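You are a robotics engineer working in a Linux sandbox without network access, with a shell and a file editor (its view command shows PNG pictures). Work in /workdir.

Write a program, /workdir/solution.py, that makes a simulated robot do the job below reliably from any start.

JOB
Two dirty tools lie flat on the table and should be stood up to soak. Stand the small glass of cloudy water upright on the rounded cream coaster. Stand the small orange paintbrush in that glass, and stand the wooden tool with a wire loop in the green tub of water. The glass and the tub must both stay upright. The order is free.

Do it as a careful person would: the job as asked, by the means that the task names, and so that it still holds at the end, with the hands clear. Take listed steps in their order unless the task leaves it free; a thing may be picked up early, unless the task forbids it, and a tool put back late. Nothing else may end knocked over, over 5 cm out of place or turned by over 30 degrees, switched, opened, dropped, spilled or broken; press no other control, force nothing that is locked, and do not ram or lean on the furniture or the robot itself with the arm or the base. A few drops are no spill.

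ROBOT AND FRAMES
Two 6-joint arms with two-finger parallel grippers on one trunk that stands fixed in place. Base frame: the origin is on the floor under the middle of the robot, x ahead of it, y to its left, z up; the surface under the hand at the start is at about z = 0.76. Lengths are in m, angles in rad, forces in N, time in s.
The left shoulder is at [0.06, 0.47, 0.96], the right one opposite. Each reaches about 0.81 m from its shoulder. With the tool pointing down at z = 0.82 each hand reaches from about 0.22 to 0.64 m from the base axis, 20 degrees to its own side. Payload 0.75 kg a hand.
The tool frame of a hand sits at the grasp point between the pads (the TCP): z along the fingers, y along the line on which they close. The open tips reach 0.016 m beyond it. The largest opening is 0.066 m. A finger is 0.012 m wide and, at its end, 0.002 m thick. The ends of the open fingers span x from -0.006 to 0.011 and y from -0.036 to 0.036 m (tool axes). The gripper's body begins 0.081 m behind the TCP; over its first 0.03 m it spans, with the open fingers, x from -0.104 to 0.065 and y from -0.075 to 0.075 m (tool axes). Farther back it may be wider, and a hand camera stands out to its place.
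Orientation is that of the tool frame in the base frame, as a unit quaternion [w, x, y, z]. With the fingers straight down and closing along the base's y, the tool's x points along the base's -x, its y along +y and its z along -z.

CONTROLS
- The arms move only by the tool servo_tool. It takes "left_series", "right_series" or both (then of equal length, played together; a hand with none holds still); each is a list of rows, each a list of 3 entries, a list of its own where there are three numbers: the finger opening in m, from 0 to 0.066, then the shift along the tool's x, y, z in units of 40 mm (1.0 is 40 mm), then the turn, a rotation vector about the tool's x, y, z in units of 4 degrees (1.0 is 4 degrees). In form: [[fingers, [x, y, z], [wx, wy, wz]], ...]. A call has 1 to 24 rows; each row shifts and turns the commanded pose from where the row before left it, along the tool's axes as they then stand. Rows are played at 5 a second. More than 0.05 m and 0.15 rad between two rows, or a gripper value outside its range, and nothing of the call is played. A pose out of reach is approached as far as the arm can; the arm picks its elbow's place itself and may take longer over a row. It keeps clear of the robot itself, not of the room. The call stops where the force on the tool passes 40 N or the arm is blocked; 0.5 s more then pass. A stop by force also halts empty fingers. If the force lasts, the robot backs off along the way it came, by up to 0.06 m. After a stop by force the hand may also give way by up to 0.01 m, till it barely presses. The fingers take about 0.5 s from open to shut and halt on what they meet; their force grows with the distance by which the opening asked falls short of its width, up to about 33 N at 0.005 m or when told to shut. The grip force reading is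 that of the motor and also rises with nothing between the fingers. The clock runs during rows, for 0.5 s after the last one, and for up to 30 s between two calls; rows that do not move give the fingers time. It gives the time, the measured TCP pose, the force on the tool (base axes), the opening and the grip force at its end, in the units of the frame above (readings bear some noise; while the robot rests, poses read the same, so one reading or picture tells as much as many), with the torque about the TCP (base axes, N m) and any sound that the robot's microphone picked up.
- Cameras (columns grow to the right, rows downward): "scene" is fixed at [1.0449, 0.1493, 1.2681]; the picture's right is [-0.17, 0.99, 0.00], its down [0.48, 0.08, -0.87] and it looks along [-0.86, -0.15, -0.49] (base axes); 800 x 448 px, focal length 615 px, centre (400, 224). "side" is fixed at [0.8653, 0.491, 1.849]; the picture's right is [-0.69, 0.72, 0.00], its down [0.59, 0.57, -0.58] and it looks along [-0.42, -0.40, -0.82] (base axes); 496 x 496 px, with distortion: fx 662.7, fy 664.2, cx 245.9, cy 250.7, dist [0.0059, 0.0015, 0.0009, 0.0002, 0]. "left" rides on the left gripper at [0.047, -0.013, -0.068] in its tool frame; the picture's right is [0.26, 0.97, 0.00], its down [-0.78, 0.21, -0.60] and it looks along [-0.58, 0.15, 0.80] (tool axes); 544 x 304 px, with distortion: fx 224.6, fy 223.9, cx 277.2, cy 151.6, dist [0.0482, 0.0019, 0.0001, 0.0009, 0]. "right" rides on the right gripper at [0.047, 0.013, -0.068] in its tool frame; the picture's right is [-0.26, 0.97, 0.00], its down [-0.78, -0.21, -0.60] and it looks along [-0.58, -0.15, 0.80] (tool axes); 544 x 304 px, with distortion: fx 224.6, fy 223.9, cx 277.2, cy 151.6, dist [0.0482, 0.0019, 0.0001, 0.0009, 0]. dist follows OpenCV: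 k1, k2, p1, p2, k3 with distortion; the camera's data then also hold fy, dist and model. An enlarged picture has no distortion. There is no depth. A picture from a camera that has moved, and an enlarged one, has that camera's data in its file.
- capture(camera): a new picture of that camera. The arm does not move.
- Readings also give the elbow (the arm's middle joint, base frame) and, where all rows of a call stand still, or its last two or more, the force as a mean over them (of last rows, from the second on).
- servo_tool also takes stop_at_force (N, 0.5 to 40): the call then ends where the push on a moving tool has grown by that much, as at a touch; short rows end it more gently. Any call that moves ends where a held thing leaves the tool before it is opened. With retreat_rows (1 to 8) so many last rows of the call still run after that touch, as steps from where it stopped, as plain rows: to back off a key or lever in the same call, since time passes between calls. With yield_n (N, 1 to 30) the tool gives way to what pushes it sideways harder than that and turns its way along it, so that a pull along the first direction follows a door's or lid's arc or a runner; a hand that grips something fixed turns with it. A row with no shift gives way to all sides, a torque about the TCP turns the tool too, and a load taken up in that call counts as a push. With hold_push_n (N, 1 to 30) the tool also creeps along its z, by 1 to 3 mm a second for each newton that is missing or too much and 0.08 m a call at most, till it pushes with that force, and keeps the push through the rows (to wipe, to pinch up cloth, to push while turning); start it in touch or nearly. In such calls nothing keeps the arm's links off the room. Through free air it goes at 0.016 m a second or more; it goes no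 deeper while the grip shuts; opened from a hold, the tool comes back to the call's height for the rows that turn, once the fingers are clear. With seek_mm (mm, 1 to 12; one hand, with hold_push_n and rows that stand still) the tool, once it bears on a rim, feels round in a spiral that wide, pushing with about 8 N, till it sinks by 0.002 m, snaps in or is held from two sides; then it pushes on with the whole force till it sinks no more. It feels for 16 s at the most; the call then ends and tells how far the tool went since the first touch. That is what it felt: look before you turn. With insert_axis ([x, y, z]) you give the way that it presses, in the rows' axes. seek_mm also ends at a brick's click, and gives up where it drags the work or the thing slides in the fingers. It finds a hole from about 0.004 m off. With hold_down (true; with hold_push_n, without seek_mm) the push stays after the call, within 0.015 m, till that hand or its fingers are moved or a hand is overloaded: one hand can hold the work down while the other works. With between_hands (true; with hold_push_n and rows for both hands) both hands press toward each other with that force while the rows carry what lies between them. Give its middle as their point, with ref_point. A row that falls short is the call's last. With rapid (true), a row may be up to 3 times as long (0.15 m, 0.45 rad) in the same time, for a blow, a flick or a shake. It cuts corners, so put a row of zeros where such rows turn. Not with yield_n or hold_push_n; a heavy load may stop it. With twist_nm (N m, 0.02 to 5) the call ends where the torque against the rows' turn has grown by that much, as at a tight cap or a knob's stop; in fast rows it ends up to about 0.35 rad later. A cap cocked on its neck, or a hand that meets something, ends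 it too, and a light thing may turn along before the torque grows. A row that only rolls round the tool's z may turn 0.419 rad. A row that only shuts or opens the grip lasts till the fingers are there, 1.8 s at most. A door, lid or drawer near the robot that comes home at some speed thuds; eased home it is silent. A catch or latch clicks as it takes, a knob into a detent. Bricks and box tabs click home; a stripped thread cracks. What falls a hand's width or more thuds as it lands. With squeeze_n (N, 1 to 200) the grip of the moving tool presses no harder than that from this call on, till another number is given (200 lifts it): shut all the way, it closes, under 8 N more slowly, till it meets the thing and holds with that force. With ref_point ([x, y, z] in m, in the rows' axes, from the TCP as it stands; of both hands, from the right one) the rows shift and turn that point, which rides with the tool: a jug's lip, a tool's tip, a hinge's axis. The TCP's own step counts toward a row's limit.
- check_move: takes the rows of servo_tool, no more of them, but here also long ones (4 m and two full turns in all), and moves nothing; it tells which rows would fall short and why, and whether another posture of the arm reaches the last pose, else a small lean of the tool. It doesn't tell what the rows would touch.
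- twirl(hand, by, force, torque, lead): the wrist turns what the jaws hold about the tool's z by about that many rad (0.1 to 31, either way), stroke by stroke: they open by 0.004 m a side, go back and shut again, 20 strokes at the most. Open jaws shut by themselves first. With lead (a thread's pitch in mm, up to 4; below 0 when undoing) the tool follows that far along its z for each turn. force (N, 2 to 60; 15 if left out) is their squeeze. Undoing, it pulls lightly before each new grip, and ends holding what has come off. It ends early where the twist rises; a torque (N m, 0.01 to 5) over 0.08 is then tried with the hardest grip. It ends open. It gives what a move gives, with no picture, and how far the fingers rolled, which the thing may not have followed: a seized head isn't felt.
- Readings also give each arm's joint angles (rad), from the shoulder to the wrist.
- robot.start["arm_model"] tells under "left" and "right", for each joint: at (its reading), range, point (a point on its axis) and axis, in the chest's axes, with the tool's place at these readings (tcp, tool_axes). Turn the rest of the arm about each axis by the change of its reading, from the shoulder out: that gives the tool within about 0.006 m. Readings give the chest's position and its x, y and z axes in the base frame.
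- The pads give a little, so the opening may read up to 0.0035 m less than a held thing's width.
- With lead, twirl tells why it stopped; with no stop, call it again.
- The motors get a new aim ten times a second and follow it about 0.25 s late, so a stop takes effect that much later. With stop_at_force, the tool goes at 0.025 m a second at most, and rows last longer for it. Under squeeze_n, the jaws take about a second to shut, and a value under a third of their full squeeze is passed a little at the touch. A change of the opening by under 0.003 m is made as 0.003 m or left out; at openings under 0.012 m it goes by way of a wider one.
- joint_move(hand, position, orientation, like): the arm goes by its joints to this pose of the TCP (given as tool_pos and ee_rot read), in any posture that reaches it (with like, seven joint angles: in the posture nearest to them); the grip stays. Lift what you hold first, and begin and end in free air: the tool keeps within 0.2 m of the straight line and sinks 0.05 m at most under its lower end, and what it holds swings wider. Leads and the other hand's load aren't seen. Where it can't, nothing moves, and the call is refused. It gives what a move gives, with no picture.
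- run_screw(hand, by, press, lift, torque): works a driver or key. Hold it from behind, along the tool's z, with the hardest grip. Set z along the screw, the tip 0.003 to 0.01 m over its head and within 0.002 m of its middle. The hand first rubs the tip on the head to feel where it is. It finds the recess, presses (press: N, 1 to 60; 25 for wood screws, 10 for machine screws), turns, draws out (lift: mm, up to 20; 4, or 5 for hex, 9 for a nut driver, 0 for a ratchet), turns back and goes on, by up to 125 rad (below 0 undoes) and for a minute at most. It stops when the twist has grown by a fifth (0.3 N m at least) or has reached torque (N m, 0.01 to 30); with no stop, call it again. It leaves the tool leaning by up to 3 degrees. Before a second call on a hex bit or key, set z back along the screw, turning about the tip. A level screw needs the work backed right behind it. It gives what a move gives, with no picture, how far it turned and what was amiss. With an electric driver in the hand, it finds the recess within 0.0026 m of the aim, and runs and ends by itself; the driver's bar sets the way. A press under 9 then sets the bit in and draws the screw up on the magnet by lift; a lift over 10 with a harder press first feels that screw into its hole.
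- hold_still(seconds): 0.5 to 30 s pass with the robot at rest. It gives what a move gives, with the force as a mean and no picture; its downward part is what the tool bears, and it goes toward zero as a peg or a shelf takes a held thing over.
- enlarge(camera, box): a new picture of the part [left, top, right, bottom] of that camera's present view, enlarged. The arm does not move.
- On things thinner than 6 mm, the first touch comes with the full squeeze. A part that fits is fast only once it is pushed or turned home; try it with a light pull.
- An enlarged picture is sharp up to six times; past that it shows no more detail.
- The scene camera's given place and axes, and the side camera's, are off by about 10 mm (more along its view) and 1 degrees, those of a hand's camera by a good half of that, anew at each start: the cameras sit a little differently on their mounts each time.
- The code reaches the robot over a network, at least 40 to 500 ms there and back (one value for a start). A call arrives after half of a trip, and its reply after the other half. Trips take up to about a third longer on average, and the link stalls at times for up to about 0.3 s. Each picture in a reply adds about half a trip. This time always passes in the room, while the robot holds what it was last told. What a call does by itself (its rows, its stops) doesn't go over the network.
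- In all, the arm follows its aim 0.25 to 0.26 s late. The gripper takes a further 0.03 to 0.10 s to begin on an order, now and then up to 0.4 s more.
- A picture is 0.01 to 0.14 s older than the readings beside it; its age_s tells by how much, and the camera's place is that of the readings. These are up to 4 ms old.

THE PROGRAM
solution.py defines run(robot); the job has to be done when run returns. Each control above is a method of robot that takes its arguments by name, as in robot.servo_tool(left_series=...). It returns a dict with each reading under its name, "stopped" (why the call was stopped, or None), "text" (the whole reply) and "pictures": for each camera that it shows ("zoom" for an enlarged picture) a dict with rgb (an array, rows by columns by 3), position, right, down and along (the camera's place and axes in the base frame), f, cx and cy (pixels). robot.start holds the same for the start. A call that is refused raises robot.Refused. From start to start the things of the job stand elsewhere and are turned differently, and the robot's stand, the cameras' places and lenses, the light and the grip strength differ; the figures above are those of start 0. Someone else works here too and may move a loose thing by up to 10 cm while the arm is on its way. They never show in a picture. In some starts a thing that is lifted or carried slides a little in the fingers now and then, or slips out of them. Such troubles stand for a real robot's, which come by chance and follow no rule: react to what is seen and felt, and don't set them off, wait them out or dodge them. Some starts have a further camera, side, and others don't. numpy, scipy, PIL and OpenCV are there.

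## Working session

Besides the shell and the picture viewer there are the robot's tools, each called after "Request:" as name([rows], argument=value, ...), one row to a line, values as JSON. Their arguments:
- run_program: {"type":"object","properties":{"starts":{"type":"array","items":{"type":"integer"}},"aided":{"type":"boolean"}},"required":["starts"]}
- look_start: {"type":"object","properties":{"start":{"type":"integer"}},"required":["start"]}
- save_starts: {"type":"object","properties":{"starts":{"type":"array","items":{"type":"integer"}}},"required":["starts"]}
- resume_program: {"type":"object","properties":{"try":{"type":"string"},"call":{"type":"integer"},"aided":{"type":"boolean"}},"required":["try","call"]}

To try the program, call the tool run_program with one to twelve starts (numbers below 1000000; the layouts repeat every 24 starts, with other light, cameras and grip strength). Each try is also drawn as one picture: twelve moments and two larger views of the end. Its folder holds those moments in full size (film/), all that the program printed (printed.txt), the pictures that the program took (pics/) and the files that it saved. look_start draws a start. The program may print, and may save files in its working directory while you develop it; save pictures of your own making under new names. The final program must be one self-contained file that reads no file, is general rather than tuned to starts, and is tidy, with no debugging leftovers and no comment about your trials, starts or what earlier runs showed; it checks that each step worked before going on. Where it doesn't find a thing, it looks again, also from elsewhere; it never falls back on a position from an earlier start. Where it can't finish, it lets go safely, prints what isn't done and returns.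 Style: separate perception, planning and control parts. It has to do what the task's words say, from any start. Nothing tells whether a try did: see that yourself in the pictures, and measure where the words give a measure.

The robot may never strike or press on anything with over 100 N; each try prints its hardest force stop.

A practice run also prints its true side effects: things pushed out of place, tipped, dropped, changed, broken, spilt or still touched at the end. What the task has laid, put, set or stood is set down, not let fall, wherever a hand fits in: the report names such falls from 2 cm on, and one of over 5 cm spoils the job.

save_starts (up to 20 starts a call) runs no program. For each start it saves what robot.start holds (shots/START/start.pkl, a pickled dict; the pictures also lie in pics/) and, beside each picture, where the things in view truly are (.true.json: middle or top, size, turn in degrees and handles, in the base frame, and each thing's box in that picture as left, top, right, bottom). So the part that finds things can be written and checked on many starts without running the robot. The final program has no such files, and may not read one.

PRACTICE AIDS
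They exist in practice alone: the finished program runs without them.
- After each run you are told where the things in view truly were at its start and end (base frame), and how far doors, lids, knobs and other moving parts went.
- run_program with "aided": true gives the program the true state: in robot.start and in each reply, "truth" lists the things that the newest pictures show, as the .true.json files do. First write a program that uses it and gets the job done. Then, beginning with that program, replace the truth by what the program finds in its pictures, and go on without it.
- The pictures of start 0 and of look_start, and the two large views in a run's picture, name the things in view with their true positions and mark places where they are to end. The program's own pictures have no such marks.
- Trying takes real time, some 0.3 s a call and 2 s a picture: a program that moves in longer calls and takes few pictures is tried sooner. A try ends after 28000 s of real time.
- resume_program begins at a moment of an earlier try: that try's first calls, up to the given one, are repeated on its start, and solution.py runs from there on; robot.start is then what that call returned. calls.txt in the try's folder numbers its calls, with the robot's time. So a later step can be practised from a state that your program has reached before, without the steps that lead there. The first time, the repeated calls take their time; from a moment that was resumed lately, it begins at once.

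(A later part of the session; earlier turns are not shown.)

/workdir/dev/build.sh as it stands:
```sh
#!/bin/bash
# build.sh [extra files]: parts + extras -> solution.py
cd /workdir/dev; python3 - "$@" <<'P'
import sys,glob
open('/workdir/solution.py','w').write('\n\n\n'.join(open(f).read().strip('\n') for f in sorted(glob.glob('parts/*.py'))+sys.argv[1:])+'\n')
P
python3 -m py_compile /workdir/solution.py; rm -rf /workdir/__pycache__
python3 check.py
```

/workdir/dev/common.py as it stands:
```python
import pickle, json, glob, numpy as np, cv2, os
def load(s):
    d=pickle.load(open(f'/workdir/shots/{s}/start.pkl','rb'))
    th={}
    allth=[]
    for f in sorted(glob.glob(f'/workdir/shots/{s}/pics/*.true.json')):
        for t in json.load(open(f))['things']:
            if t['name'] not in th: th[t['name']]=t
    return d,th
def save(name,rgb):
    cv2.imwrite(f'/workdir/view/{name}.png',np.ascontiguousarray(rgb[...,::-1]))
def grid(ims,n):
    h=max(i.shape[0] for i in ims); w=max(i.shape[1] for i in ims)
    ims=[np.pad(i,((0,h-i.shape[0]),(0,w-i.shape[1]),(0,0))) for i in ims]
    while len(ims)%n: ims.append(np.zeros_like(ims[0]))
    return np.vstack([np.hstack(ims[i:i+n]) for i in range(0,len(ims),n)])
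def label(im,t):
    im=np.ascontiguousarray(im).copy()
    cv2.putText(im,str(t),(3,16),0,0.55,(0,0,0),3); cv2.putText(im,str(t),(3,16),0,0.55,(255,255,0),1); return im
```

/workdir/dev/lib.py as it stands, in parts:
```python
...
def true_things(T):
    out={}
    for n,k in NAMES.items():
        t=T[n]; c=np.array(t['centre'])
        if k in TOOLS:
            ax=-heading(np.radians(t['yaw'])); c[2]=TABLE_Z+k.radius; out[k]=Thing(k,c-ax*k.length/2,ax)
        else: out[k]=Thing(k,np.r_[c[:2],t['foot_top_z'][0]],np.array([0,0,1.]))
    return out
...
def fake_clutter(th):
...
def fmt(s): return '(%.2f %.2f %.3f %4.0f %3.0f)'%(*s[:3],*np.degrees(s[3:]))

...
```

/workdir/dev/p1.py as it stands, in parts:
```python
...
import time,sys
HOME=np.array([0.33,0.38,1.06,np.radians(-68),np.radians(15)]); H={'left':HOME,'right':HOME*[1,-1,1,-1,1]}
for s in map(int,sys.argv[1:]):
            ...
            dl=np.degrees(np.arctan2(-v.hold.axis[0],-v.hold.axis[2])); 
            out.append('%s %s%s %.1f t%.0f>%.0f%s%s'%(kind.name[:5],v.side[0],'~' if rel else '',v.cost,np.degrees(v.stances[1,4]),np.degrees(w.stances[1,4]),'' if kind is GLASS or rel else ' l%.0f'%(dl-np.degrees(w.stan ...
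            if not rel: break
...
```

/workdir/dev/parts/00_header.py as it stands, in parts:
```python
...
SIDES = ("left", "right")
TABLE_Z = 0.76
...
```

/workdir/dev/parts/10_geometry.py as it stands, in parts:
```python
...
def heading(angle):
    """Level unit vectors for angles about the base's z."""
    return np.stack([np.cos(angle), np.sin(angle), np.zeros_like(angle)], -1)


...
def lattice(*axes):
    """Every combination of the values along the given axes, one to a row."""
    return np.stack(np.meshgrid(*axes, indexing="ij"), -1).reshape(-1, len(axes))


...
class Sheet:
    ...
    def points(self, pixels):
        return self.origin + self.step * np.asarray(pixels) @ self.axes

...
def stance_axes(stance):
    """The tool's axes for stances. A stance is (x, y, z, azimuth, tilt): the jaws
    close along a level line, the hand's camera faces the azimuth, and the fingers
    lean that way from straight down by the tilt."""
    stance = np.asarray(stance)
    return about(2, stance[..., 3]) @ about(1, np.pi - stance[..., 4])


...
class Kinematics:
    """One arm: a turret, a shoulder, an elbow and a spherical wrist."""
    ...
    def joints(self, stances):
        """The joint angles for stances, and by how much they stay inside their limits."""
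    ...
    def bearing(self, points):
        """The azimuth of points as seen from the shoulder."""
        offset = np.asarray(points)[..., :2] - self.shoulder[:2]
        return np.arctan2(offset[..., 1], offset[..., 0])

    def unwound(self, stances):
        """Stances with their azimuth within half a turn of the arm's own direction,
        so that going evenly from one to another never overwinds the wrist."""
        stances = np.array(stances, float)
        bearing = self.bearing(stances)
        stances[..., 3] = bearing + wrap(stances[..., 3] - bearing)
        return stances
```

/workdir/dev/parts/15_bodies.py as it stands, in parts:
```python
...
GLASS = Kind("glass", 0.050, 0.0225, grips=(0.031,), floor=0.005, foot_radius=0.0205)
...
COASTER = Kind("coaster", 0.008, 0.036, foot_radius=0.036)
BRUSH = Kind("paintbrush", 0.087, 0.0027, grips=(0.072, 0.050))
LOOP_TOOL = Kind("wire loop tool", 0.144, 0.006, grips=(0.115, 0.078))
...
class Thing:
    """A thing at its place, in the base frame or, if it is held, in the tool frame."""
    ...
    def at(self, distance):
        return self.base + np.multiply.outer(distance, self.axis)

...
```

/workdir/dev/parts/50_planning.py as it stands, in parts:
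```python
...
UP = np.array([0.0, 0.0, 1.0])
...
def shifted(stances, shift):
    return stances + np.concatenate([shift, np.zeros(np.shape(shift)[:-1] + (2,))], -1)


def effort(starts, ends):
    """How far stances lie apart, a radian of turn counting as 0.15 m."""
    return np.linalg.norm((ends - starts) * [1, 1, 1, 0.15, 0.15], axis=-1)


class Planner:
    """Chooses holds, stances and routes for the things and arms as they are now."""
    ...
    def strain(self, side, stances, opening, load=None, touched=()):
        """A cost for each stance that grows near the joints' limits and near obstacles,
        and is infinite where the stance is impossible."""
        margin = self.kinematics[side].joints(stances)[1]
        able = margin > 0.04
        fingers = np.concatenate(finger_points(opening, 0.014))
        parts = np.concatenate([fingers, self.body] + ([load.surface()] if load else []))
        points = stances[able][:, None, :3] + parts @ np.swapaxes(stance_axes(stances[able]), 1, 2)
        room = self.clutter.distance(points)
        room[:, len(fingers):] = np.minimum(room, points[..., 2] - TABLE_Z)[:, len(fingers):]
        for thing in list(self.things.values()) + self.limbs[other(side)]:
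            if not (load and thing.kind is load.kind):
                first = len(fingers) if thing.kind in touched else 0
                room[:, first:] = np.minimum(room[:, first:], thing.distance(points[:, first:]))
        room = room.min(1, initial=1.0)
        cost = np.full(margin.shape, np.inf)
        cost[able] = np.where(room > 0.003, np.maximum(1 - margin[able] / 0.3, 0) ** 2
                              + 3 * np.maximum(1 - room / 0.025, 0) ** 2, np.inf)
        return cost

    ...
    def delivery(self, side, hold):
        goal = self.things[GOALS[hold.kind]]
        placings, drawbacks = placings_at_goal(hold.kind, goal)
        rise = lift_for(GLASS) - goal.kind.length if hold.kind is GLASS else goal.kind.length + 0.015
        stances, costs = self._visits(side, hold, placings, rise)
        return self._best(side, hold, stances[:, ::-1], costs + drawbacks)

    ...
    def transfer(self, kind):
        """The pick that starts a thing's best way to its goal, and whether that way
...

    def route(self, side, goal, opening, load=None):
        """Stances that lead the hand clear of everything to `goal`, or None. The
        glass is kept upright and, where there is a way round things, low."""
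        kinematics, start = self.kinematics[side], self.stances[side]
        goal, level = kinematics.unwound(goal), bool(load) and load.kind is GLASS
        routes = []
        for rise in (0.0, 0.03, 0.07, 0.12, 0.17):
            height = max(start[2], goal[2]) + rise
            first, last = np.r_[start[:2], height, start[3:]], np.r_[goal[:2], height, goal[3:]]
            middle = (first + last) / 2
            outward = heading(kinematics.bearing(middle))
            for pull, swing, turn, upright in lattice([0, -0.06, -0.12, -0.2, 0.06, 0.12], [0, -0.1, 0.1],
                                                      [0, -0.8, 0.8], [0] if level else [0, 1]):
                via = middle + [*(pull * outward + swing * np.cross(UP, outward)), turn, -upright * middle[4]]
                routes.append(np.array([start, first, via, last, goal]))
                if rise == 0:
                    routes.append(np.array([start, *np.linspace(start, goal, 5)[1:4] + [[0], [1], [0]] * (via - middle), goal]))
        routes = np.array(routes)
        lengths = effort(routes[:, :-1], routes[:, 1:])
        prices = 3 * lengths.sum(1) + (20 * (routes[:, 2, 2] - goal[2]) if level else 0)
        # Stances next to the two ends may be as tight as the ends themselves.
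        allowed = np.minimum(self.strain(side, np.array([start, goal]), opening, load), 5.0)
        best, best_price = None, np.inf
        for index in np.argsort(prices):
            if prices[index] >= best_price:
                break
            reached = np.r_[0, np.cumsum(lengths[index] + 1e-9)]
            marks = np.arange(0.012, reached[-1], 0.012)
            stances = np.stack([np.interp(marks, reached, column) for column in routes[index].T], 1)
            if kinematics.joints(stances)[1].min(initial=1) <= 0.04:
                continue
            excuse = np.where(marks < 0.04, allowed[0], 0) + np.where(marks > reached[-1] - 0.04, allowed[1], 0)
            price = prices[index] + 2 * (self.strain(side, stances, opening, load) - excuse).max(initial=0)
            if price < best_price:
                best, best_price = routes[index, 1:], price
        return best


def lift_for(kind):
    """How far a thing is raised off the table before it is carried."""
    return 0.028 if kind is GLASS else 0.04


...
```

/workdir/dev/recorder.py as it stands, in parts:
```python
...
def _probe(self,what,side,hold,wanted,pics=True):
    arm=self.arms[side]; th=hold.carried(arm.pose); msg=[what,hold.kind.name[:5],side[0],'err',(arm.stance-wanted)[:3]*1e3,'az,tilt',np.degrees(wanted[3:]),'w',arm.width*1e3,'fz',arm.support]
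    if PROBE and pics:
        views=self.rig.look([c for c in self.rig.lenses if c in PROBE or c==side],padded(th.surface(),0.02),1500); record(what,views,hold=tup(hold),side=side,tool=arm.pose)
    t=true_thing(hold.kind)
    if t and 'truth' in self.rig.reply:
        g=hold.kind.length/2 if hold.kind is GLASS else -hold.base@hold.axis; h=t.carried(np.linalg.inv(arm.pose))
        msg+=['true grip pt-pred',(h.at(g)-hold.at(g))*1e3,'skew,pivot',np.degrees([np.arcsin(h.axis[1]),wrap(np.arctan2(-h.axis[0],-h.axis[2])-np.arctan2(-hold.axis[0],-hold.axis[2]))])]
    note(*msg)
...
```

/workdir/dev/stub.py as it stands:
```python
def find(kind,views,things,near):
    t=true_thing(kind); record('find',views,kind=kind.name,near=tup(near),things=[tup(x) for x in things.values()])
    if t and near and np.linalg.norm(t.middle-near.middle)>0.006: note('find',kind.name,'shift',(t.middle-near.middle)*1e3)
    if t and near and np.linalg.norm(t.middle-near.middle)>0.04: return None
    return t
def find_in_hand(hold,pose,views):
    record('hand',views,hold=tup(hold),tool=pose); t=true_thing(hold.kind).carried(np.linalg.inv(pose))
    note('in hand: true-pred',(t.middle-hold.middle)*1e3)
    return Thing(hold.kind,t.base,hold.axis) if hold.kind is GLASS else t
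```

```bash
cd /workdir/dev; cat > p2.py <<'E'
from lib import *
import sys
HOME=np.array([0.33,0.38,1.06,np.radians(-72),np.radians(33)]); H={'left':HOME,'right':HOME*[1,-1,1,-1,1]}
for s,kind in((19,LOOP_TOOL),(20,LOOP_TOOL),(23,BRUSH)):
    d,th=load(s); K={h:Kinematics(d['arm_model'][h],d['chest position']) for h in SIDES}; T=true_things(th); c=fake_clutter(th)
    T[GLASS]=Thing(GLASS,T[COASTER].at(0.008),UP)
    P=Planner(K,c,T,dict(H)); v,rel=P.transfer(kind)
    P=Planner(K,c,T,{**H,v.side:v.stances[2]}); w=P.delivery(v.side,v.hold)
    print(s,v.side,fmt(v.stances[2]),fmt(w.stances[0]),P.route(v.side,w.stances[0],2*kind.radius,v.hold) is None)
    k=K[v.side]; L=np.linspace(v.stances[2],w.stances[0],7); j,m=k.joints(L); print(np.c_[j,m].round(2)); print(P.strain(v.side,L,2*kind.radius,v.hold).round(1))
print(k.limits.round(2).T)
E
python3 p2.py
```

```text
19 left (0.35 -0.08 0.817  -68  16) (0.60 0.14 0.950 -165 -39) True
[[ 1.08  0.96  0.87  0.03  1.04 -0.12  0.26]
 [ 0.98  1.08  0.54  0.06  1.42 -0.49  0.06]
 [ 0.92  1.21  0.2  -0.03  1.76 -0.84 -0.28]
 [ 0.88  1.19  0.2  -0.19  1.84 -1.2  -0.28]
 [ 0.84  1.16  0.2  -0.37  1.8  -1.56 -0.28]
 [ 0.79  1.05  0.37 -0.5   1.58 -1.85 -0.1 ]
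 [ 0.71  0.78  0.88 -0.61  1.14 -2.    0.4 ]]
[0.  0.6 inf inf inf inf 0.2]
20 left (0.36 -0.09 0.817 -199 -24) (0.48 0.04 0.951 -105  31) True
[[ 1.18  1.02  0.77 -0.35  1.09 -2.17  0.2 ]
 [ 1.11  1.21  0.29 -0.22  1.51 -2.09 -0.18]
 [ 1.02  1.21  0.2  -0.09  1.7  -1.92 -0.28]
 [ 0.93  1.18  0.2   0.06  1.78 -1.71 -0.28]
 [ 0.83  1.15  0.2   0.23  1.79 -1.5  -0.28]
 [ 0.73  1.12  0.2   0.38  1.74 -1.3  -0.28]
 [ 0.64  0.81  0.77  0.51  1.37 -1.24  0.29]]
[0.1 inf inf inf inf inf 0.1]
23 right (0.59 -0.20 0.817   99  16) (0.30 0.09 0.916  -60 -51) True
[[ 0.39  1.03  0.73  0.28  1.33 -1.4   0.19]
 [ 0.57  0.91  0.87  0.06  1.29 -0.71  0.31]
 [ 0.71  1.07  0.51 -0.01  1.67 -0.1   0.04]
 [ 0.78  1.22  0.2   0.14  2.    0.48 -0.28]
 [ 0.8   1.22  0.2   0.44  2.01  1.06 -0.28]
 [ 0.83  1.07  0.5   0.69  1.67  1.46  0.02]
 [ 0.92  0.74  1.17  0.97  1.06  1.54  0.48]]
[0.1 0.  inf inf inf inf 0. ]
[[-3.05 -1.82  0.48 -1.9   0.2  -3.05]
 [ 3.05  1.22  3.11  1.9   2.2   3.05]]
```

```bash
cd /workdir/dev; python3 - <<'E'
s=open('parts/50_planning.py').read()
a=s.index('    def route(self'); b=s.index('def lift_for')
s=s[:a]+'''    def route(self, side, goal, opening, load=None):
        """Stances that lead the hand clear of everything to `goal`, or None. The
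        wrist goes in straight legs, which keeps it in reach. A load is kept low."""
        kinematics = self.kinematics[side]
        ends = np.array([self.stances[side], kinematics.unwound(goal)])
        start, end = shifted(ends, -kinematics.hand * stance_axes(ends)[..., 2])
        outward = heading(kinematics.bearing((start + end) / 2))
        ways = []
        for rise in (0.0, 0.03, 0.07, 0.12, 0.17):
            height = max(start[2], end[2]) + rise
            for share in (0.0, 0.4, 1.0):
                first, last = (shifted(wrist, share * (height - wrist[2]) * UP) for wrist in (start, end))
                middle = shifted((first + last) / 2, (1 - share) * rise * UP)
                ways += [[start, first, middle + [*(pull * outward + swing * np.cross(UP, outward)), turn, 0], last, end]
                         for pull, swing, turn in lattice([0, -0.06, -0.13, 0.06, 0.12], [0, -0.1, 0.1], [0, -0.8, 0.8])]
        ways = np.array(ways)
        lengths = effort(ways[:, :-1], ways[:, 1:])
        prices = 3 * lengths.sum(1) + (20 if load and load.kind is GLASS else 0) * (ways[:, 2, 2] - end[2])
        # Stances next to the two ends may be as tight as the ends themselves.
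        allowed = np.minimum(self.strain(side, ends, opening, load), 5.0)
        best, best_price = None, np.inf
        for index in np.argsort(prices):
            if prices[index] >= best_price:
                break
            reached = np.r_[0, np.cumsum(lengths[index] + 1e-9)]
            marks = np.arange(0.012, reached[-1], 0.012)
            wrists = np.stack([np.interp(marks, reached, column) for column in ways[index].T], 1)
            stances = shifted(wrists, kinematics.hand * stance_axes(wrists)[..., 2])
            if kinematics.joints(stances)[1].min(initial=1) <= 0.02:
                continue
            excuse = np.where(marks < 0.04, allowed[0], 0) + np.where(marks > reached[-1] - 0.04, allowed[1], 0)
            price = prices[index] + 2 * (self.strain(side, stances, opening, load) - excuse).max(initial=0)
            if price < best_price:
                best, best_price = np.r_[stances, ends[1:]], price
        return best


'''+s[b:]
s=s.replace('''        able = margin > 0.04
        fingers''','''        able = margin > 0.02
        fingers''')
s=s.replace('''        room[:, len(fingers):] = np.minimum(room, points[..., 2] - TABLE_Z)[:, len(fingers):]
''','''        first = len(fingers) if touched else 0
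        room[:, first:] = np.minimum(room, points[..., 2] - TABLE_Z)[:, first:]
''')
open('parts/50_planning.py','w').write(s)
s=open('p1.py').read()
s=s.replace("np.radians(-68),np.radians(15)","np.radians(-72),np.radians(33)").replace("if kind is GLASS and r1 is not None","if r1 is not None").replace("r1[:,2].max()-v.stances[2,2]","r1[:,2].max()-max(v.stances[2,2],w.stances[0,2])")
open('p1.py','w').write(s)
E
timeout 550 python3 p1.py $(seq 0 23) | cut -c1-170 | awk '{print}' | grep -E "NO|z[0-9][0-9]|[0-9][0-9]s$"
```

```text
0 glass r 0.9 t25>25 z0 | wire  r~ 3.1 t0>0 z68 | wire  l 0.7 t8>-50 l-32 z28 | paint r 1.0 t8>-59 l-23 z8 4s
1 glass r 0.6 t11>11 z0 | wire  l 1.4 t-8>-63 l-35 z0 | paint r 1.0 t8>-59 l-23 z12 2s
3 glass r 0.9 t25>25 z0 | wire  l 0.9 t0>55 l35 z0 | paint r 1.1 t8>-59 l-23 z12 2s
4 glass r 0.8 t18>18 z0 | wire  r~ 2.9 t0>0 z0 | wire  l 0.8 t-8>47 l35 z31 | paint r 1.0 t-8>59 l23 z11 6s
5 glass l 0.7 t18>18 z0 | wire  r 0.9 t-8>50 l32 z9 | paint r~ 3.4 t8>8 z0 | paint r 1.0 t-8>59 l23 z10 8s
6 glass r 1.0 t32>32 z0 | wire  l 1.0 t0>55 l35 z33 | paint r 1.0 t-8>59 l23 z11 2s
7 glass r 0.8 t18>18 z0 | wire  r 2.9 t40>-76 l26 z48 | paint r 1.1 t8>-59 l-23 z10 3s
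8 glass r 0.8 t18>18 z0 | wire  r 2.8 t40>-79 l29 z45 | paint r 1.4 t0>67 l23 z41 3s
9 glass r 0.8 t4>4 z0 | wire  r 2.5 t0>67 l23 z10 | paint r 1.0 t8>-59 l-23 z9 2s
10 glass l 0.7 t11>11 z0 | wire  l 1.0 t8>-47 l-35 z0 | paint r 1.0 t-8>59 l23 z29 2s
11 glass l 0.6 t-3>-3 z0 | wire  r 1.7 t-8>-66 l-32 z0 | paint r 1.7 t8>75 l23 z21 1s
12 glass r 0.9 t25>25 z0 | wire  l 1.4 t-8>-66 l-32 z0 | paint l 1.4 t-16>51 l23 z38 2s
13 glass r 0.8 t18>18 z29 | wire  r~ 3.0 t0>0 z0 | wire  l 2.2 t-16>-71 l-35 z0 | paint r 1.0 t-8>59 l23 z7 4s
15 glass r 1.0 t32>32 z0 | wire  r~ 3.3 t0>0 z0 | wire  l 1.1 t-8>50 l32 z28 | paint r 1.1 t16>-51 l-23 z8 5s
16 glass l 1.5 t18>18 z0 | wire  l 0.9 t0>55 l35 z34 | paint r 1.5 t8>-59 l-23 z9 2s
17 glass r 1.0 t25>25 z0 | wire  r~ 3.5 t0>0 z0 | wire  l 1.3 t-24>34 l32 z26 | paint r 1.7 t8>75 l23 z18 4s
18 glass l 0.5 t4>4 z0 | wire  l 1.5 t-8>-63 l-35 z26 | paint r~ 5.0 t32>32 z0 | paint r 1.0 t-8>59 l23 z26 8s
20 glass l 0.5 t4>4 z0 | wire  l 1.4 t-24>31 l35 z29 | paint r~ 6.1 t24>24 z30 | paint r 1.0 t-8>59 l23 z9 9s
21 glass r 0.8 t18>18 z0 | wire  r 3.3 t40>-73 l23 z47 | paint r 1.1 t8>-59 l-23 z9 3s
22 glass l 3.2 t25>25 z30 | wire  r 2.0 t-8>-69 l-29 z0 | paint r 1.0 t-8>59 l23 z25 3s
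23 glass r 1.2 t32>32 z0 | wire  r 3.3 t-32>81 l-23 z46 | paint r 1.6 t16>-51 l-23 z11 3s
```

```bash
cd /workdir/dev; ./build.sh recorder.py stub.py
```

```text
unused: ['stance_pose', '_time']
```

Request:
run_program(starts=[5,7,8,12,13,20], aided=true)

```text
start 5: the program ran to its end; ended at 634 s after 441 calls; force stops 0; side effects: none; picture: runs/012_start5/film.png
truly, at the start (base frame, m): small glass middle [0.387, -0.063, 0.785], turned -17.0 degrees; round clay coaster middle [0.292, 0.111, 0.764], turned 13.0 degrees; small paintbrush middle [0.488, -0.05, 0.762], turned -151.0 degrees; wire loop tool middle [0.25, -0.137, 0.766], turned 96.0 degrees; clay reclaim tub middle [0.42, 0.097, 0.793], turned 113.0 degrees; clear plastic film middle [0.338, 0.251, 0.773], its own corners [[0.254, 0.321, 0.76], [0.241, 0.201, 0.76], [0.422, 0.181, 0.76], [0.436, 0.298, 0.76]], 99% lying open; clear parts tray middle [0.336, 0.245, 0.769], turned -90.0 degrees; instruction leaflet middle [0.327, 0.239, 0.76], its own corners [[0.238, 0.297, 0.76], [0.258, 0.159, 0.76], [0.416, 0.182, 0.76], [0.396, 0.32, 0.76]], 100% lying open; lid middle [0.622, 0.259, 0.88], turned -96.0 degrees
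truly, at the end (base frame, m): small glass middle [0.294, 0.111, 0.793], turned -46.0 degrees; round clay coaster middle [0.292, 0.111, 0.764], turned 13.0 degrees; small paintbrush middle [0.303, 0.116, 0.81], turned -151.0 degrees; wire loop tool middle [0.432, 0.11, 0.813], turned -136.0 degrees; clay reclaim tub middle [0.419, 0.096, 0.793], turned 113.0 degrees; used paper towel middle [0.294, 0.447, 0.765], its own corners [[0.246, 0.478, 0.763], [0.291, 0.39, 0.765], [0.342, 0.416, 0.763], [0.297, 0.504, 0.764]], 100% lying open; wheel speed dial middle [0.362, 0.531, 0.799], turned to 0.0 degrees (shut 0.0, open 180.0); wheel head middle [0.358, 0.596, 0.841], turned -90.0 degrees; used paper towel middle [0.284, 0.471, 0.77], its own corners [[0.239, 0.533, 0.769], [0.302, 0.395, 0.768], [0.329, 0.409, 0.771], [0.266, 0.547, 0.771]], 90% lying open; wheel spindle middle [0.358, 0.596, 0.832], turned to -0.0 degrees (shut 0.0, open 360.0); cardboard box middle [0.376, 0.536, 0.801], turned -71.0 degrees; clear plastic film middle [0.338, 0.251, 0.773], its own corners [[0.254, 0.321, 0.76], [0.241, 0.201, 0.76], [0.422, 0.181, 0.76], [0.436, 0.298, 0.76]], 99% lying open; splash pan middle [0.358, 0.596, 0.827], turned -79.0 degrees; vase shaping guide middle [0.316, 0.517, 0.767], turned -90.0 degrees; clear parts tray middle [0.336, 0.245, 0.769], turned -90.0 degrees; bowl shaping guide middle [0.331, 0.532, 0.767], turned -90.0 degrees
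truly, parts that move: wheel speed dial turns from 0 (shut) to 180 (open) degrees: 0 at the start, 0 to 0 on the way, 0 at the end; wheel spindle turns from 0 (shut) to 360 (open) degrees: -0 at the start, -0 to -0 on the way, -0 at the end
Trying again: the right arm stopped: stopped in row 8 (right hand): the held thing left the tool; the commanded pose is now the measured one.
Trying again: the right arm stopped: stopped in row 8 (right hand): the held thing left the tool; the commanded pose is now the measured one.

start 7: the program ran to its end; ended at 681 s after 545 calls; force stops 9, the hardest at 44 N; side effects: none; picture: runs/012_start7/film.png
truly, at the start (base frame, m): small glass middle [0.476, -0.057, 0.785], turned 23.0 degrees; round clay coaster middle [0.34, 0.099, 0.764], turned 97.0 degrees; small paintbrush middle [0.431, -0.168, 0.762], turned 32.0 degrees; wire loop tool middle [0.247, -0.09, 0.766], turned 103.0 degrees; clay reclaim tub middle [0.555, 0.087, 0.793], turned 68.0 degrees; clear plastic film middle [0.338, 0.251, 0.773], its own corners [[0.254, 0.321, 0.76], [0.241, 0.201, 0.76], [0.422, 0.181, 0.76], [0.436, 0.298, 0.76]], 99% lying open; clear parts tray middle [0.336, 0.245, 0.769], turned -90.0 degrees; instruction leaflet middle [0.327, 0.239, 0.76], its own corners [[0.238, 0.297, 0.76], [0.258, 0.159, 0.76], [0.416, 0.182, 0.76], [0.396, 0.32, 0.76]], 100% lying open; lid middle [0.622, 0.259, 0.88], turned -96.0 degrees; vitamin bottle middle [0.622, 0.259, 0.823], turned -96.0 degrees; used paper towel middle [0.294, 0.447, 0.765], its own corners [[0.246, 0.477, 0.763], [0.292, 0.39, 0.765], [0.342, 0.416, 0.763], [0.297, 0.504, 0.764]], 100% lying open; used paper towel middle [0.285, 0.471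, 0.77], its own corners [[0.24, 0.533, 0.769], [0.302, 0.395, 0.768], [0.329, 0.409, 0.771], [0.267, 0.547, 0.771]], 90% lying open
truly, at the end (base frame, m): small glass middle [0.342, 0.105, 0.793], turned 8.0 degrees; round clay coaster middle [0.34, 0.099, 0.764], turned 97.0 degrees; small paintbrush middle [0.34, 0.115, 0.81], turned -76.0 degrees; wire loop tool middle [0.536, 0.079, 0.814], turned 11.0 degrees; clay reclaim tub middle [0.555, 0.087, 0.793], turned 68.0 degrees; wheel speed dial middle [0.362, 0.531, 0.799], turned to 0.0 degrees (shut 0.0, open 180.0); used paper towel middle [0.294, 0.447, 0.765], its own corners [[0.246, 0.477, 0.763], [0.292, 0.39, 0.765], [0.342, 0.416, 0.763], [0.297, 0.504, 0.764]], 100% lying open; wheel head middle [0.358, 0.596, 0.841], turned -90.0 degrees; used paper towel middle [0.285, 0.471, 0.77], its own corners [[0.24, 0.533, 0.769], [0.302, 0.395, 0.768], [0.329, 0.409, 0.771], [0.267, 0.547, 0.771]], 90% lying open; cardboard box middle [0.376, 0.536, 0.801], turned -71.0 degrees; clear plastic film middle [0.338, 0.251, 0.773], its own corners [[0.254, 0.321, 0.76], [0.241, 0.201, 0.76], [0.422, 0.181, 0.76], [0.436, 0.298, 0.76]], 99% lying open; splash pan middle [0.358, 0.596, 0.827], turned -79.0 degrees; vase shaping guide middle [0.316, 0.517, 0.767], turned -90.0 degrees; clear parts tray middle [0.336, 0.245, 0.769], turned -90.0 degrees; bowl shaping guide middle [0.331, 0.531, 0.767], turned -90.0 degrees; instruction leaflet middle [0.327, 0.239, 0.76], its own corners [[0.238, 0.297, 0.76], [0.258, 0.159, 0.76], [0.416, 0.182, 0.76], [0.396, 0.32, 0.76]], 100% lying open
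truly, parts that move: wheel speed dial turns from 0 (shut) to 180 (open) degrees: 0 at the start, 0 to 0 on the way, 0 at the end; wheel spindle turns from 0 (shut) to 360 (open) degrees: -0 at the start, -0 to -0 on the way, -0 at the end
Trying again: the right arm stopped: stopped in row 2 (right hand): the force on the tool passed its limit at 40 N (the readings are from after the stop); the commanded pose is now the measured one.
Trying again: the right arm stopped: stopped in row 2 (right hand): the force on the tool passed its limit at 40 N (the readings are from after the stop); the commanded pose is now the measured one.
Trying again: the right arm stopped: stopped in row 2 (right hand): the force on the tool passed its limit at 44 N (the readings are from after the stop); the commanded pose is now the measured one.
Trying again: the right arm stopped: stopped in row 2 (right hand): the force on the tool passed its limit at 40 N (the readings are from after the stop); the commanded pose is now the measured one.
Trying again: the right arm stopped: stopped in row 4 (right hand): the force on the tool passed its limit at 40 N (the readings are from after the stop); the commanded pose is now the measured one.
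Trying again: the right arm stopped: stopped in row 2 (right hand): the force on the tool passed its limit at 40 N (the readings are from after the stop); the commanded pose is now the measured one.
Trying again: the right arm stopped: stopped in row 2 (right hand): the force on the tool passed its limit at 43 N (the readings are from after the stop); the commanded pose is now the measured one.
Trying again: the right arm stopped: stopped in row 1 (right hand): the force on the tool passed its limit at 40 N (the readings are from after the stop); the commanded pose is now the measured one.
Trying again: the right arm stopped: stopped in row 3 (right hand): the force on the tool passed its limit at 40 N (the readings are from after the stop); the commanded pose is now the measured one.

start 8: the program ran to its end; ended at 297 s after 280 calls; force stops 0; side effects: none; picture: runs/012_start8/film.png
truly, at the start (base frame, m): small glass middle [0.536, -0.139, 0.785], turned -151.0 degrees; round clay coaster middle [0.398, 0.067, 0.764], turned -78.0 degrees; small paintbrush middle [0.447, -0.07, 0.762], turned -109.0 degrees; wire loop tool middle [0.301, -0.165, 0.766], turned 178.0 degrees; clay reclaim tub middle [0.543, 0.09, 0.793], turned -164.0 degrees; clear plastic film middle [0.388, 0.201, 0.773], its own corners [[0.304, 0.271, 0.76], [0.291, 0.151, 0.76], [0.472, 0.131, 0.76], [0.486, 0.248, 0.76]], 99% lying open; clear parts tray middle [0.386, 0.195, 0.769], turned -90.0 degrees; instruction leaflet middle [0.377, 0.189, 0.76], its own corners [[0.288, 0.247, 0.76], [0.308, 0.109, 0.76], [0.466, 0.132, 0.76], [0.446, 0.27, 0.76]], 100% lying open; used paper towel middle [0.344, 0.397, 0.765], its own corners [[0.296, 0.427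, 0.763], [0.342, 0.34, 0.765], [0.392, 0.366, 0.763], [0.347, 0.454, 0.764]], 100% lying open; used paper towel middle [0.335, 0.421, 0.77], its own corners [[0.29, 0.483, 0.769], [0.352, 0.345, 0.768], [0.379, 0.359, 0.771], [0.317, 0.497, 0.771]], 90% lying open
truly, at the end (base frame, m): small glass middle [0.402, 0.068, 0.793], turned -167.0 degrees; round clay coaster middle [0.398, 0.067, 0.764], turned -79.0 degrees; small paintbrush middle [0.401, 0.078, 0.81], turned -91.0 degrees; wire loop tool middle [0.525, 0.083, 0.813], turned 11.0 degrees; clay reclaim tub middle [0.543, 0.09, 0.793], turned -164.0 degrees; wheel head middle [0.408, 0.546, 0.841], turned -90.0 degrees; wheel spindle middle [0.408, 0.546, 0.832], turned to -0.0 degrees (shut 0.0, open 360.0); wheel speed dial middle [0.412, 0.481, 0.799], turned to 0.0 degrees (shut 0.0, open 180.0); used paper towel middle [0.335, 0.421, 0.77], its own corners [[0.29, 0.483, 0.769], [0.352, 0.345, 0.768], [0.379, 0.359, 0.771], [0.317, 0.497, 0.771]], 90% lying open; splash pan middle [0.408, 0.546, 0.827], turned -79.0 degrees; used paper towel middle [0.344, 0.397, 0.765], its own corners [[0.296, 0.427, 0.763], [0.342, 0.34, 0.765], [0.392, 0.366, 0.763], [0.347, 0.454, 0.764]], 100% lying open; cardboard box middle [0.426, 0.486, 0.801], turned -71.0 degrees; vase shaping guide middle [0.366, 0.467, 0.767], turned -90.0 degrees; bowl shaping guide middle [0.381, 0.481, 0.767], turned -90.0 degrees; mini pottery wheel middle [0.408, 0.546, 0.796], turned -79.0 degrees; smeared foil scrap middle [0.291, 0.529, 0.764], its own corners [[0.269, 0.557, 0.763], [0.275, 0.497, 0.763], [0.313, 0.501, 0.763], [0.307, 0.561, 0.763]], 100% lying open
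truly, parts that move: wheel speed dial turns from 0 (shut) to 180 (open) degrees: 0 at the start, 0 to 0 on the way, 0 at the end; wheel spindle turns from 0 (shut) to 360 (open) degrees: -0 at the start, -0 to -0 on the way, -0 at the end
Trying again: the paintbrush is not where it was.

start 12: the program ran to its end; ended at 384 s after 279 calls; force stops 0; side effects: none; picture: runs/012_start12/film.png
truly, at the start (base frame, m): small glass middle [0.587, -0.118, 0.785], turned -62.0 degrees; round clay coaster middle [0.418, 0.069, 0.764], turned 150.0 degrees; small paintbrush middle [0.46, -0.045, 0.762], turned -81.0 degrees; wire loop tool middle [0.311, -0.036, 0.766], turned -163.0 degrees; clay reclaim tub middle [0.638, 0.101, 0.793], turned 91.0 degrees; clear plastic film middle [0.388, 0.201, 0.773], its own corners [[0.304, 0.271, 0.76], [0.291, 0.151, 0.76], [0.472, 0.131, 0.76], [0.486, 0.248, 0.76]], 99% lying open; clear parts tray middle [0.386, 0.195, 0.769], turned -90.0 degrees; instruction leaflet middle [0.377, 0.189, 0.76], its own corners [[0.288, 0.247, 0.76], [0.308, 0.109, 0.76], [0.466, 0.132, 0.76], [0.446, 0.27, 0.76]], 100% lying open; used paper towel middle [0.344, 0.397, 0.765], its own corners [[0.296, 0.428, 0.763], [0.341, 0.34, 0.765], [0.392, 0.366, 0.763], [0.347, 0.454, 0.764]], 100% lying open; lid middle [0.672, 0.209, 0.88], turned -96.0 degrees
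truly, at the end (base frame, m): small glass middle [0.422, 0.068, 0.793], turned -45.0 degrees; round clay coaster middle [0.418, 0.069, 0.764], turned 150.0 degrees; small paintbrush middle [0.431, 0.073, 0.81], turned -152.0 degrees; wire loop tool middle [0.651, 0.085, 0.814], turned 139.0 degrees; clay reclaim tub middle [0.638, 0.101, 0.793], turned 91.0 degrees; wheel head middle [0.408, 0.546, 0.841], turned -90.0 degrees; wheel speed dial middle [0.412, 0.481, 0.799], turned to 0.0 degrees (shut 0.0, open 180.0); used paper towel middle [0.334, 0.421, 0.77], its own corners [[0.289, 0.483, 0.769], [0.352, 0.345, 0.768], [0.379, 0.359, 0.771], [0.316, 0.497, 0.771]], 90% lying open; splash pan middle [0.408, 0.546, 0.827], turned -79.0 degrees; used paper towel middle [0.344, 0.397, 0.765], its own corners [[0.296, 0.428, 0.763], [0.341, 0.34, 0.765], [0.392, 0.366, 0.763], [0.347, 0.454, 0.764]], 100% lying open; cardboard box middle [0.426, 0.486, 0.801], turned -71.0 degrees; vase shaping guide middle [0.366, 0.467, 0.767], turned -90.0 degrees; bowl shaping guide middle [0.381, 0.482, 0.767], turned -90.0 degrees; mini pottery wheel middle [0.408, 0.546, 0.796], turned -79.0 degrees; smeared foil scrap middle [0.291, 0.529, 0.764], its own corners [[0.269, 0.557, 0.763], [0.275, 0.497, 0.763], [0.313, 0.501, 0.763], [0.307, 0.561, 0.763]], 100% lying open; clay mould tube middle [0.521, 0.395, 0.784], turned -90.0 degrees
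truly, parts that move: wheel speed dial turns from 0 (shut) to 180 (open) degrees: 0 at the start, 0 to 0 on the way, 0 at the end; tea light carton lid turns from 0 (shut) to 170 (open) degrees: -0 at the start, -0 to -0 on the way, -0 at the end

start 13: the program ran to its end; ended at 475 s after 354 calls; force stops 0; side effects: none; picture: runs/012_start13/film.png
truly, at the start (base frame, m): small glass middle [0.493, -0.026, 0.785], turned 134.0 degrees; round clay coaster middle [0.316, 0.063, 0.764], turned -4.0 degrees; small paintbrush middle [0.475, -0.177, 0.762], turned -45.0 degrees; wire loop tool middle [0.366, -0.044, 0.766], turned -150.0 degrees; clay reclaim tub middle [0.543, 0.098, 0.793], turned -140.0 degrees; clear plastic film middle [0.338, 0.251, 0.773], its own corners [[0.254, 0.321, 0.76], [0.241, 0.201, 0.76], [0.422, 0.181, 0.76], [0.436, 0.298, 0.76]], 99% lying open; clear parts tray middle [0.336, 0.245, 0.769], turned -90.0 degrees; instruction leaflet middle [0.327, 0.239, 0.76], its own corners [[0.238, 0.297, 0.76], [0.258, 0.159, 0.76], [0.416, 0.182, 0.76], [0.396, 0.32, 0.76]], 100% lying open; lid middle [0.622, 0.259, 0.88], turned -96.0 degrees; vitamin bottle middle [0.622, 0.259, 0.823], turned -96.0 degrees; used paper towel middle [0.294, 0.447, 0.765], its own corners [[0.246, 0.478, 0.763], [0.291, 0.39, 0.765], [0.342, 0.416, 0.763], [0.297, 0.504, 0.764]], 100% lying open; clay mould tube middle [0.471, 0.445, 0.784], turned -90.0 degrees
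truly, at the end (base frame, m): small glass middle [0.322, 0.065, 0.793], turned 137.0 degrees; round clay coaster middle [0.316, 0.064, 0.764], turned -4.0 degrees; small paintbrush middle [0.317, 0.075, 0.81], turned -61.0 degrees; wire loop tool middle [0.562, 0.105, 0.813], turned -169.0 degrees; clay reclaim tub middle [0.543, 0.098, 0.793], turned -140.0 degrees; wheel speed dial middle [0.362, 0.531, 0.799], turned to 0.0 degrees (shut 0.0, open 180.0); wheel head middle [0.358, 0.596, 0.841], turned -90.0 degrees; used paper towel middle [0.294, 0.447, 0.765], its own corners [[0.246, 0.478, 0.763], [0.291, 0.39, 0.765], [0.342, 0.416, 0.763], [0.297, 0.504, 0.764]], 100% lying open; used paper towel middle [0.284, 0.471, 0.77], its own corners [[0.239, 0.533, 0.769], [0.302, 0.395, 0.768], [0.329, 0.409, 0.771], [0.266, 0.547, 0.771]], 90% lying open; cardboard box middle [0.376, 0.536, 0.801], turned -71.0 degrees; clear plastic film middle [0.338, 0.251, 0.773], its own corners [[0.254, 0.321, 0.76], [0.241, 0.201, 0.76], [0.422, 0.181, 0.76], [0.436, 0.298, 0.76]], 99% lying open; clay mould tube middle [0.471, 0.445, 0.784], turned -90.0 degrees; splash pan middle [0.358, 0.596, 0.827], turned -79.0 degrees; vase shaping guide middle [0.316, 0.517, 0.767], turned -90.0 degrees; clear parts tray middle [0.336, 0.245, 0.769], turned -90.0 degrees; bowl shaping guide middle [0.331, 0.532, 0.767], turned -90.0 degrees
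truly, parts that move: wheel speed dial turns from 0 (shut) to 180 (open) degrees: 0 at the start, 0 to 0 on the way, 0 at the end; wheel spindle turns from 0 (shut) to 360 (open) degrees: -0 at the start, -0 to -0 on the way, -0 at the end

start 20: the program ran to its end; ended at 339 s after 312 calls; force stops 0; side effects: none; picture: runs/012_start20/film.png
truly, at the start (base frame, m): small glass middle [0.35, 0.091, 0.785], turned -22.0 degrees; round clay coaster middle [0.249, 0.062, 0.764], turned 42.0 degrees; small paintbrush middle [0.533, -0.068, 0.762], turned 179.0 degrees; wire loop tool middle [0.405, -0.107, 0.766], turned -19.0 degrees; clay reclaim tub middle [0.493, 0.085, 0.793], turned 166.0 degrees; clear plastic film middle [0.338, 0.301, 0.773], its own corners [[0.254, 0.371, 0.76], [0.241, 0.251, 0.76], [0.422, 0.231, 0.76], [0.436, 0.348, 0.76]], 99% lying open; clear parts tray middle [0.336, 0.295, 0.769], turned -90.0 degrees; instruction leaflet middle [0.327, 0.289, 0.76], its own corners [[0.238, 0.347, 0.76], [0.258, 0.209, 0.76], [0.416, 0.232, 0.76], [0.396, 0.37, 0.76]], 100% lying open; lid middle [0.622, 0.309, 0.88], turned -96.0 degrees; vitamin bottle middle [0.622, 0.309, 0.823], turned -96.0 degrees
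truly, at the end (base frame, m): small glass middle [0.25, 0.063, 0.793], turned -23.0 degrees; round clay coaster middle [0.249, 0.062, 0.764], turned 42.0 degrees; small paintbrush middle [0.246, 0.072, 0.81], turned -60.0 degrees; wire loop tool middle [0.49, 0.065, 0.815], turned 78.0 degrees; clay reclaim tub middle [0.493, 0.085, 0.793], turned 166.0 degrees; clear plastic film middle [0.338, 0.301, 0.773], its own corners [[0.254, 0.371, 0.76], [0.241, 0.251, 0.76], [0.422, 0.231, 0.76], [0.436, 0.348, 0.76]], 99% lying open; clear parts tray middle [0.336, 0.295, 0.769], turned -90.0 degrees; instruction leaflet middle [0.327, 0.289, 0.76], its own corners [[0.238, 0.347, 0.76], [0.258, 0.209, 0.76], [0.416, 0.232, 0.76], [0.396, 0.37, 0.76]], 100% lying open; used paper towel middle [0.294, 0.497, 0.765], its own corners [[0.246, 0.528, 0.763], [0.291, 0.44, 0.765], [0.342, 0.466, 0.763], [0.297, 0.554, 0.764]], 100% lying open; used paper towel middle [0.284, 0.521, 0.77], its own corners [[0.239, 0.583, 0.769], [0.302, 0.445, 0.768], [0.329, 0.459, 0.771], [0.266, 0.597, 0.771]], 90% lying open; wheel speed dial middle [0.362, 0.581, 0.799], turned to 0.0 degrees (shut 0.0, open 180.0); clay mould tube middle [0.471, 0.495, 0.784], turned -90.0 degrees; wheel head middle [0.358, 0.646, 0.841], turned -90.0 degrees; cardboard box middle [0.376, 0.586, 0.801], turned -71.0 degrees; vase shaping guide middle [0.316, 0.567, 0.767], turned -90.0 degrees; lid middle [0.622, 0.309, 0.88], turned -96.0 degrees
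truly, parts that move: wheel speed dial turns from 0 (shut) to 180 (open) degrees: 0 at the start, 0 to 0 on the way, 0 at the end
```

```bash
cd /workdir/runs; short(){ sed -E 's/true grip pt-pred/T/; s/skew,pivot/sp/; s/az,tilt//; s/STOPPED stopped in/STOP/; s/\(the readings.*//; s/; the commanded.*//' $1 | cut -c1-150; }; short 012_start7/notes.txt | head -24; echo; short 012_start5/notes.txt | grep -v "in hand" | head -50
```

```text
[104 141s] open glass r err [1.2 0.4 0.9]  [75. 18.] w 66.0 fz 4.8 T [1.  1.  0.6] sp [0.1 0.3]
[105 144s] gripped glass r err [1.  3.2 1.1]  [75. 18.] w 41.5 fz 3.7 T [ 3.8 -3.  -0.1] sp [-0.2  0.5]
[107 147s] raised glass r err [ 0.  -0.2  0.7]  [75. 18.] w 41.4 fz -5.5 T [ 3.8 -3.1 -1.6] sp [-0.  -0.1]
[111 147s] in hand: true-pred [ 3.8 -3.1 -1.6]
[118 157s] in hand: true-pred [-3.2 -1.  -0. ]
[152 191s] lowered glass r err [3.6 6.7 0.8]  [60. 18.] w 41.3 fz 7.1 T [2.  1.1 0.2] sp [0.  2.2]
[180 232s] open paint r err [3.5 2.9 1.3]  [32.  8.] w 29.3 fz 9.6 T [ 4.8 -0.7  0.6] sp [-0.2  0.7]
[181 234s] gripped paint r err [3.8 3.5 1.4]  [32.  8.] w 4.0 fz 6.3 T [ 5.1 -1.9  0.6] sp [0.9 0.8]
[182 237s] raised paint r err [ 0.4 -0.5 -2.3]  [32.  8.] w 4.0 fz -8.2 T [ 5.4 -1.5  0.7] sp [0.8 0.1]
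[186 237s] in hand: true-pred [ 5.5 -2.   0.7]
[193 248s] in hand: true-pred [-0.2  4.3  0.4]
[203 260s] lowered paint r err [ 0.3 -0.5 -2.4]  [-76.1 -62.1] w 3.6 fz -5.5 T [ 0.1  1.5 -1.6] sp [-0.2  2.6]
[228 301s] open wire  r err [3.2 0.1 3.6]  [103.  40.] w 37.2 fz 15.4 T [1.9 3.3 3.1] sp [0.2 0.4]
[229 302s] STOP row 2 (right hand): the force on the tool passed its limit at 40 N 
[258 336s] open wire  r err [4.4 1.5 3.6]  [103.  40.] w 37.2 fz 19.8 T [2.7 4.8 2.4] sp [-0.4  0.3]
[259 337s] STOP row 2 (right hand): the force on the tool passed its limit at 40 N 
[287 370s] open wire  r err [1.7 1.2 3.7]  [103.  40.] w 36.9 fz 19.2 T [3.  2.1 2.3] sp [0.2 0.3]
[288 371s] STOP row 2 (right hand): the force on the tool passed its limit at 44 N 
[316 404s] open wire  r err [4.3 1.9 3.6]  [103.  40.] w 36.9 fz 18.2 T [3.  4.9 2.1] sp [0.  0.1]
[317 406s] STOP row 2 (right hand): the force on the tool passed its limit at 40 N 
[344 438s] open wire  r err [2.  0.8 3.7]  [103.  40.] w 37.2 fz 18.6 T [2.7 2.2 2.5] sp [-0.5  0.1]
[345 439s] STOP row 4 (right hand): the force on the tool passed its limit at 40 N 
[374 473s] open wire  r err [3.8 1.3 3.8]  [102.  40.] w 37.2 fz 20.1 T [2.9 4.2 2.5] sp [-0.2  0.4]
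[375 474s] STOP row 2 (right hand): the force on the tool passed its limit at 40 N 

[107 158s] open glass l err [-0.4 -0.6 -0.1]  [-60.  18.] w 66.1 fz 4.0 T [ 0.2  0.7 -0.2] sp [-0.2 -0.5]
[108 161s] gripped glass l err [ 0.5 -3.5  0.2]  [-60.  18.] w 42.6 fz 3.8 T [ 2.3 -4.9 -0.5] sp [-0.2  0.3]
[111 166s] raised glass l err [-0.3  2.1 -3.4]  [-60.  18.] w 42.6 fz 3.3 T [ 3.2 -5.8 -0.4] sp [-0.1 -0.5]
[138 192s] lowered glass l err [ 1.3 -0.5  0.5]  [-90.  18.] w 42.6 fz 9.8 T [ 0.8 -0.4  0.2] sp [0.3 0.4]
[166 243s] open wire  r err [ 0.9  1.5 -1.2]  [-84.  -8.] w 36.4 fz 11.0 T [-1.2 -1.1 -1.4] sp [-0.3 -0.4]
[167 246s] gripped wire  r err [-1.5  2.2 -1. ]  [-84.  -8.] w 10.6 fz 8.2 T [-1.6 -4.7 -1.3] sp [-0.2 -0.4]
[168 249s] STOP row 8 (right hand): the held thing left the tool
[182 267s] find wire loop tool shift [ 21.8  -1.5 -34.5]
[218 314s] open wire  r err [ 2.5  2.8 -0.9]  [-80.  -8.] w 36.4 fz 13.7 T [-2.3 -3.  -1.2] sp [-0.1 -0.5]
[219 316s] gripped wire  r err [-0.6  3.  -1.3]  [-80.  -8.] w 10.9 fz 9.8 T [-1.  -5.5 -1.5] sp [-1.1 -0.4]
[220 319s] STOP row 8 (right hand): the held thing left the tool
[234 337s] find wire loop tool shift [-26.   -8.4 -31.1]
[268 382s] open wire  r err [-1.2 -1.4 -1.1]  [-76.  -8.] w 35.3 fz 12.0 T [ 1.2  1.6 -0.9] sp [ 0.1 -0. ]
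[269 385s] gripped wire  r err [-1.3 -0.3 -1.2]  [-76.  -8.] w 10.9 fz 12.8 T [ 1.6 -4.4 -0.9] sp [-0.1 -0.2]
[270 388s] raised wire  r err [-1.2 -0.2 -1.2]  [-76.  -8.] w 10.6 fz -9.5 T [ 1.5 -4.7 -1. ] sp [-0.1  0.1]
[292 415s] lowered wire  r err [-1.7  0.3 -4.7]  [44.4 47.6] w 9.5 fz -0.7 T [-0.1 -0.  -1.6] sp [0.2 0.9]
[303 434s] find wire loop tool shift [ -7.9 -10.3  -7.5]
[346 493s] open paint r err [ 5.7  6.5 -0.2]  [29.  8.] w 29.1 fz 7.6 T [ 8.4 -3.  -1.8] sp [-0.4  2.1]
[347 500s] gripped paint r err [ 8.7  2.2 -0.7]  [29.  8.] w 5.3 fz 8.8 T [ 8.8  4.4 -2.3] sp [-0.1  2.3]
[349 505s] raised paint r err [-1.1 -0.9 -2.2]  [29.  8.] w 5.3 fz -3.3 T [ 9.8  4.4 -2.1] sp [-0.2 -3.6]
[371 531s] lowered paint r err [ 0.5 -0.8  1.9]  [30.2  1.2] w 4.2 fz 8.7 T [0.6 0.1 1.9] sp [-0.1  0.1]
[384 547s] find paintbrush shift [-4.4  7.4 -1.4]
[399 572s] open paint r err [-0.6 -1.4 -1.2]  [30. -8.] w 29.1 fz 9.0 T [-1.1  0.8 -1.4] sp [ 0.3 -0.3]
[400 580s] gripped paint r err [-0.4 -1.7 -1.4]  [30. -8.] w 5.3 fz 6.9 T [-0.8  4.3 -1.5] sp [-0.7 -0.3]
[402 584s] raised paint r err [-0.2  0.5  2.3]  [30. -8.] w 5.3 fz -4.1 T [-1.3  4.3 -1.1] sp [-0.2  0.4]
[422 607s] lowered paint r err [ 0.9 -0.5 -1.1]  [29.2 57.2] w 3.6 fz 4.7 T [0.2 0.3 2.6] sp [-0.1  3.2]
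[441 626s] end ({'scene': 1, 'side': 1, 'left': 7, 'right': 7}, np.float64(0.0010264327225515493)) [('glass', 0), ('clay ', 0), ('paint', 104), ('oop 
```

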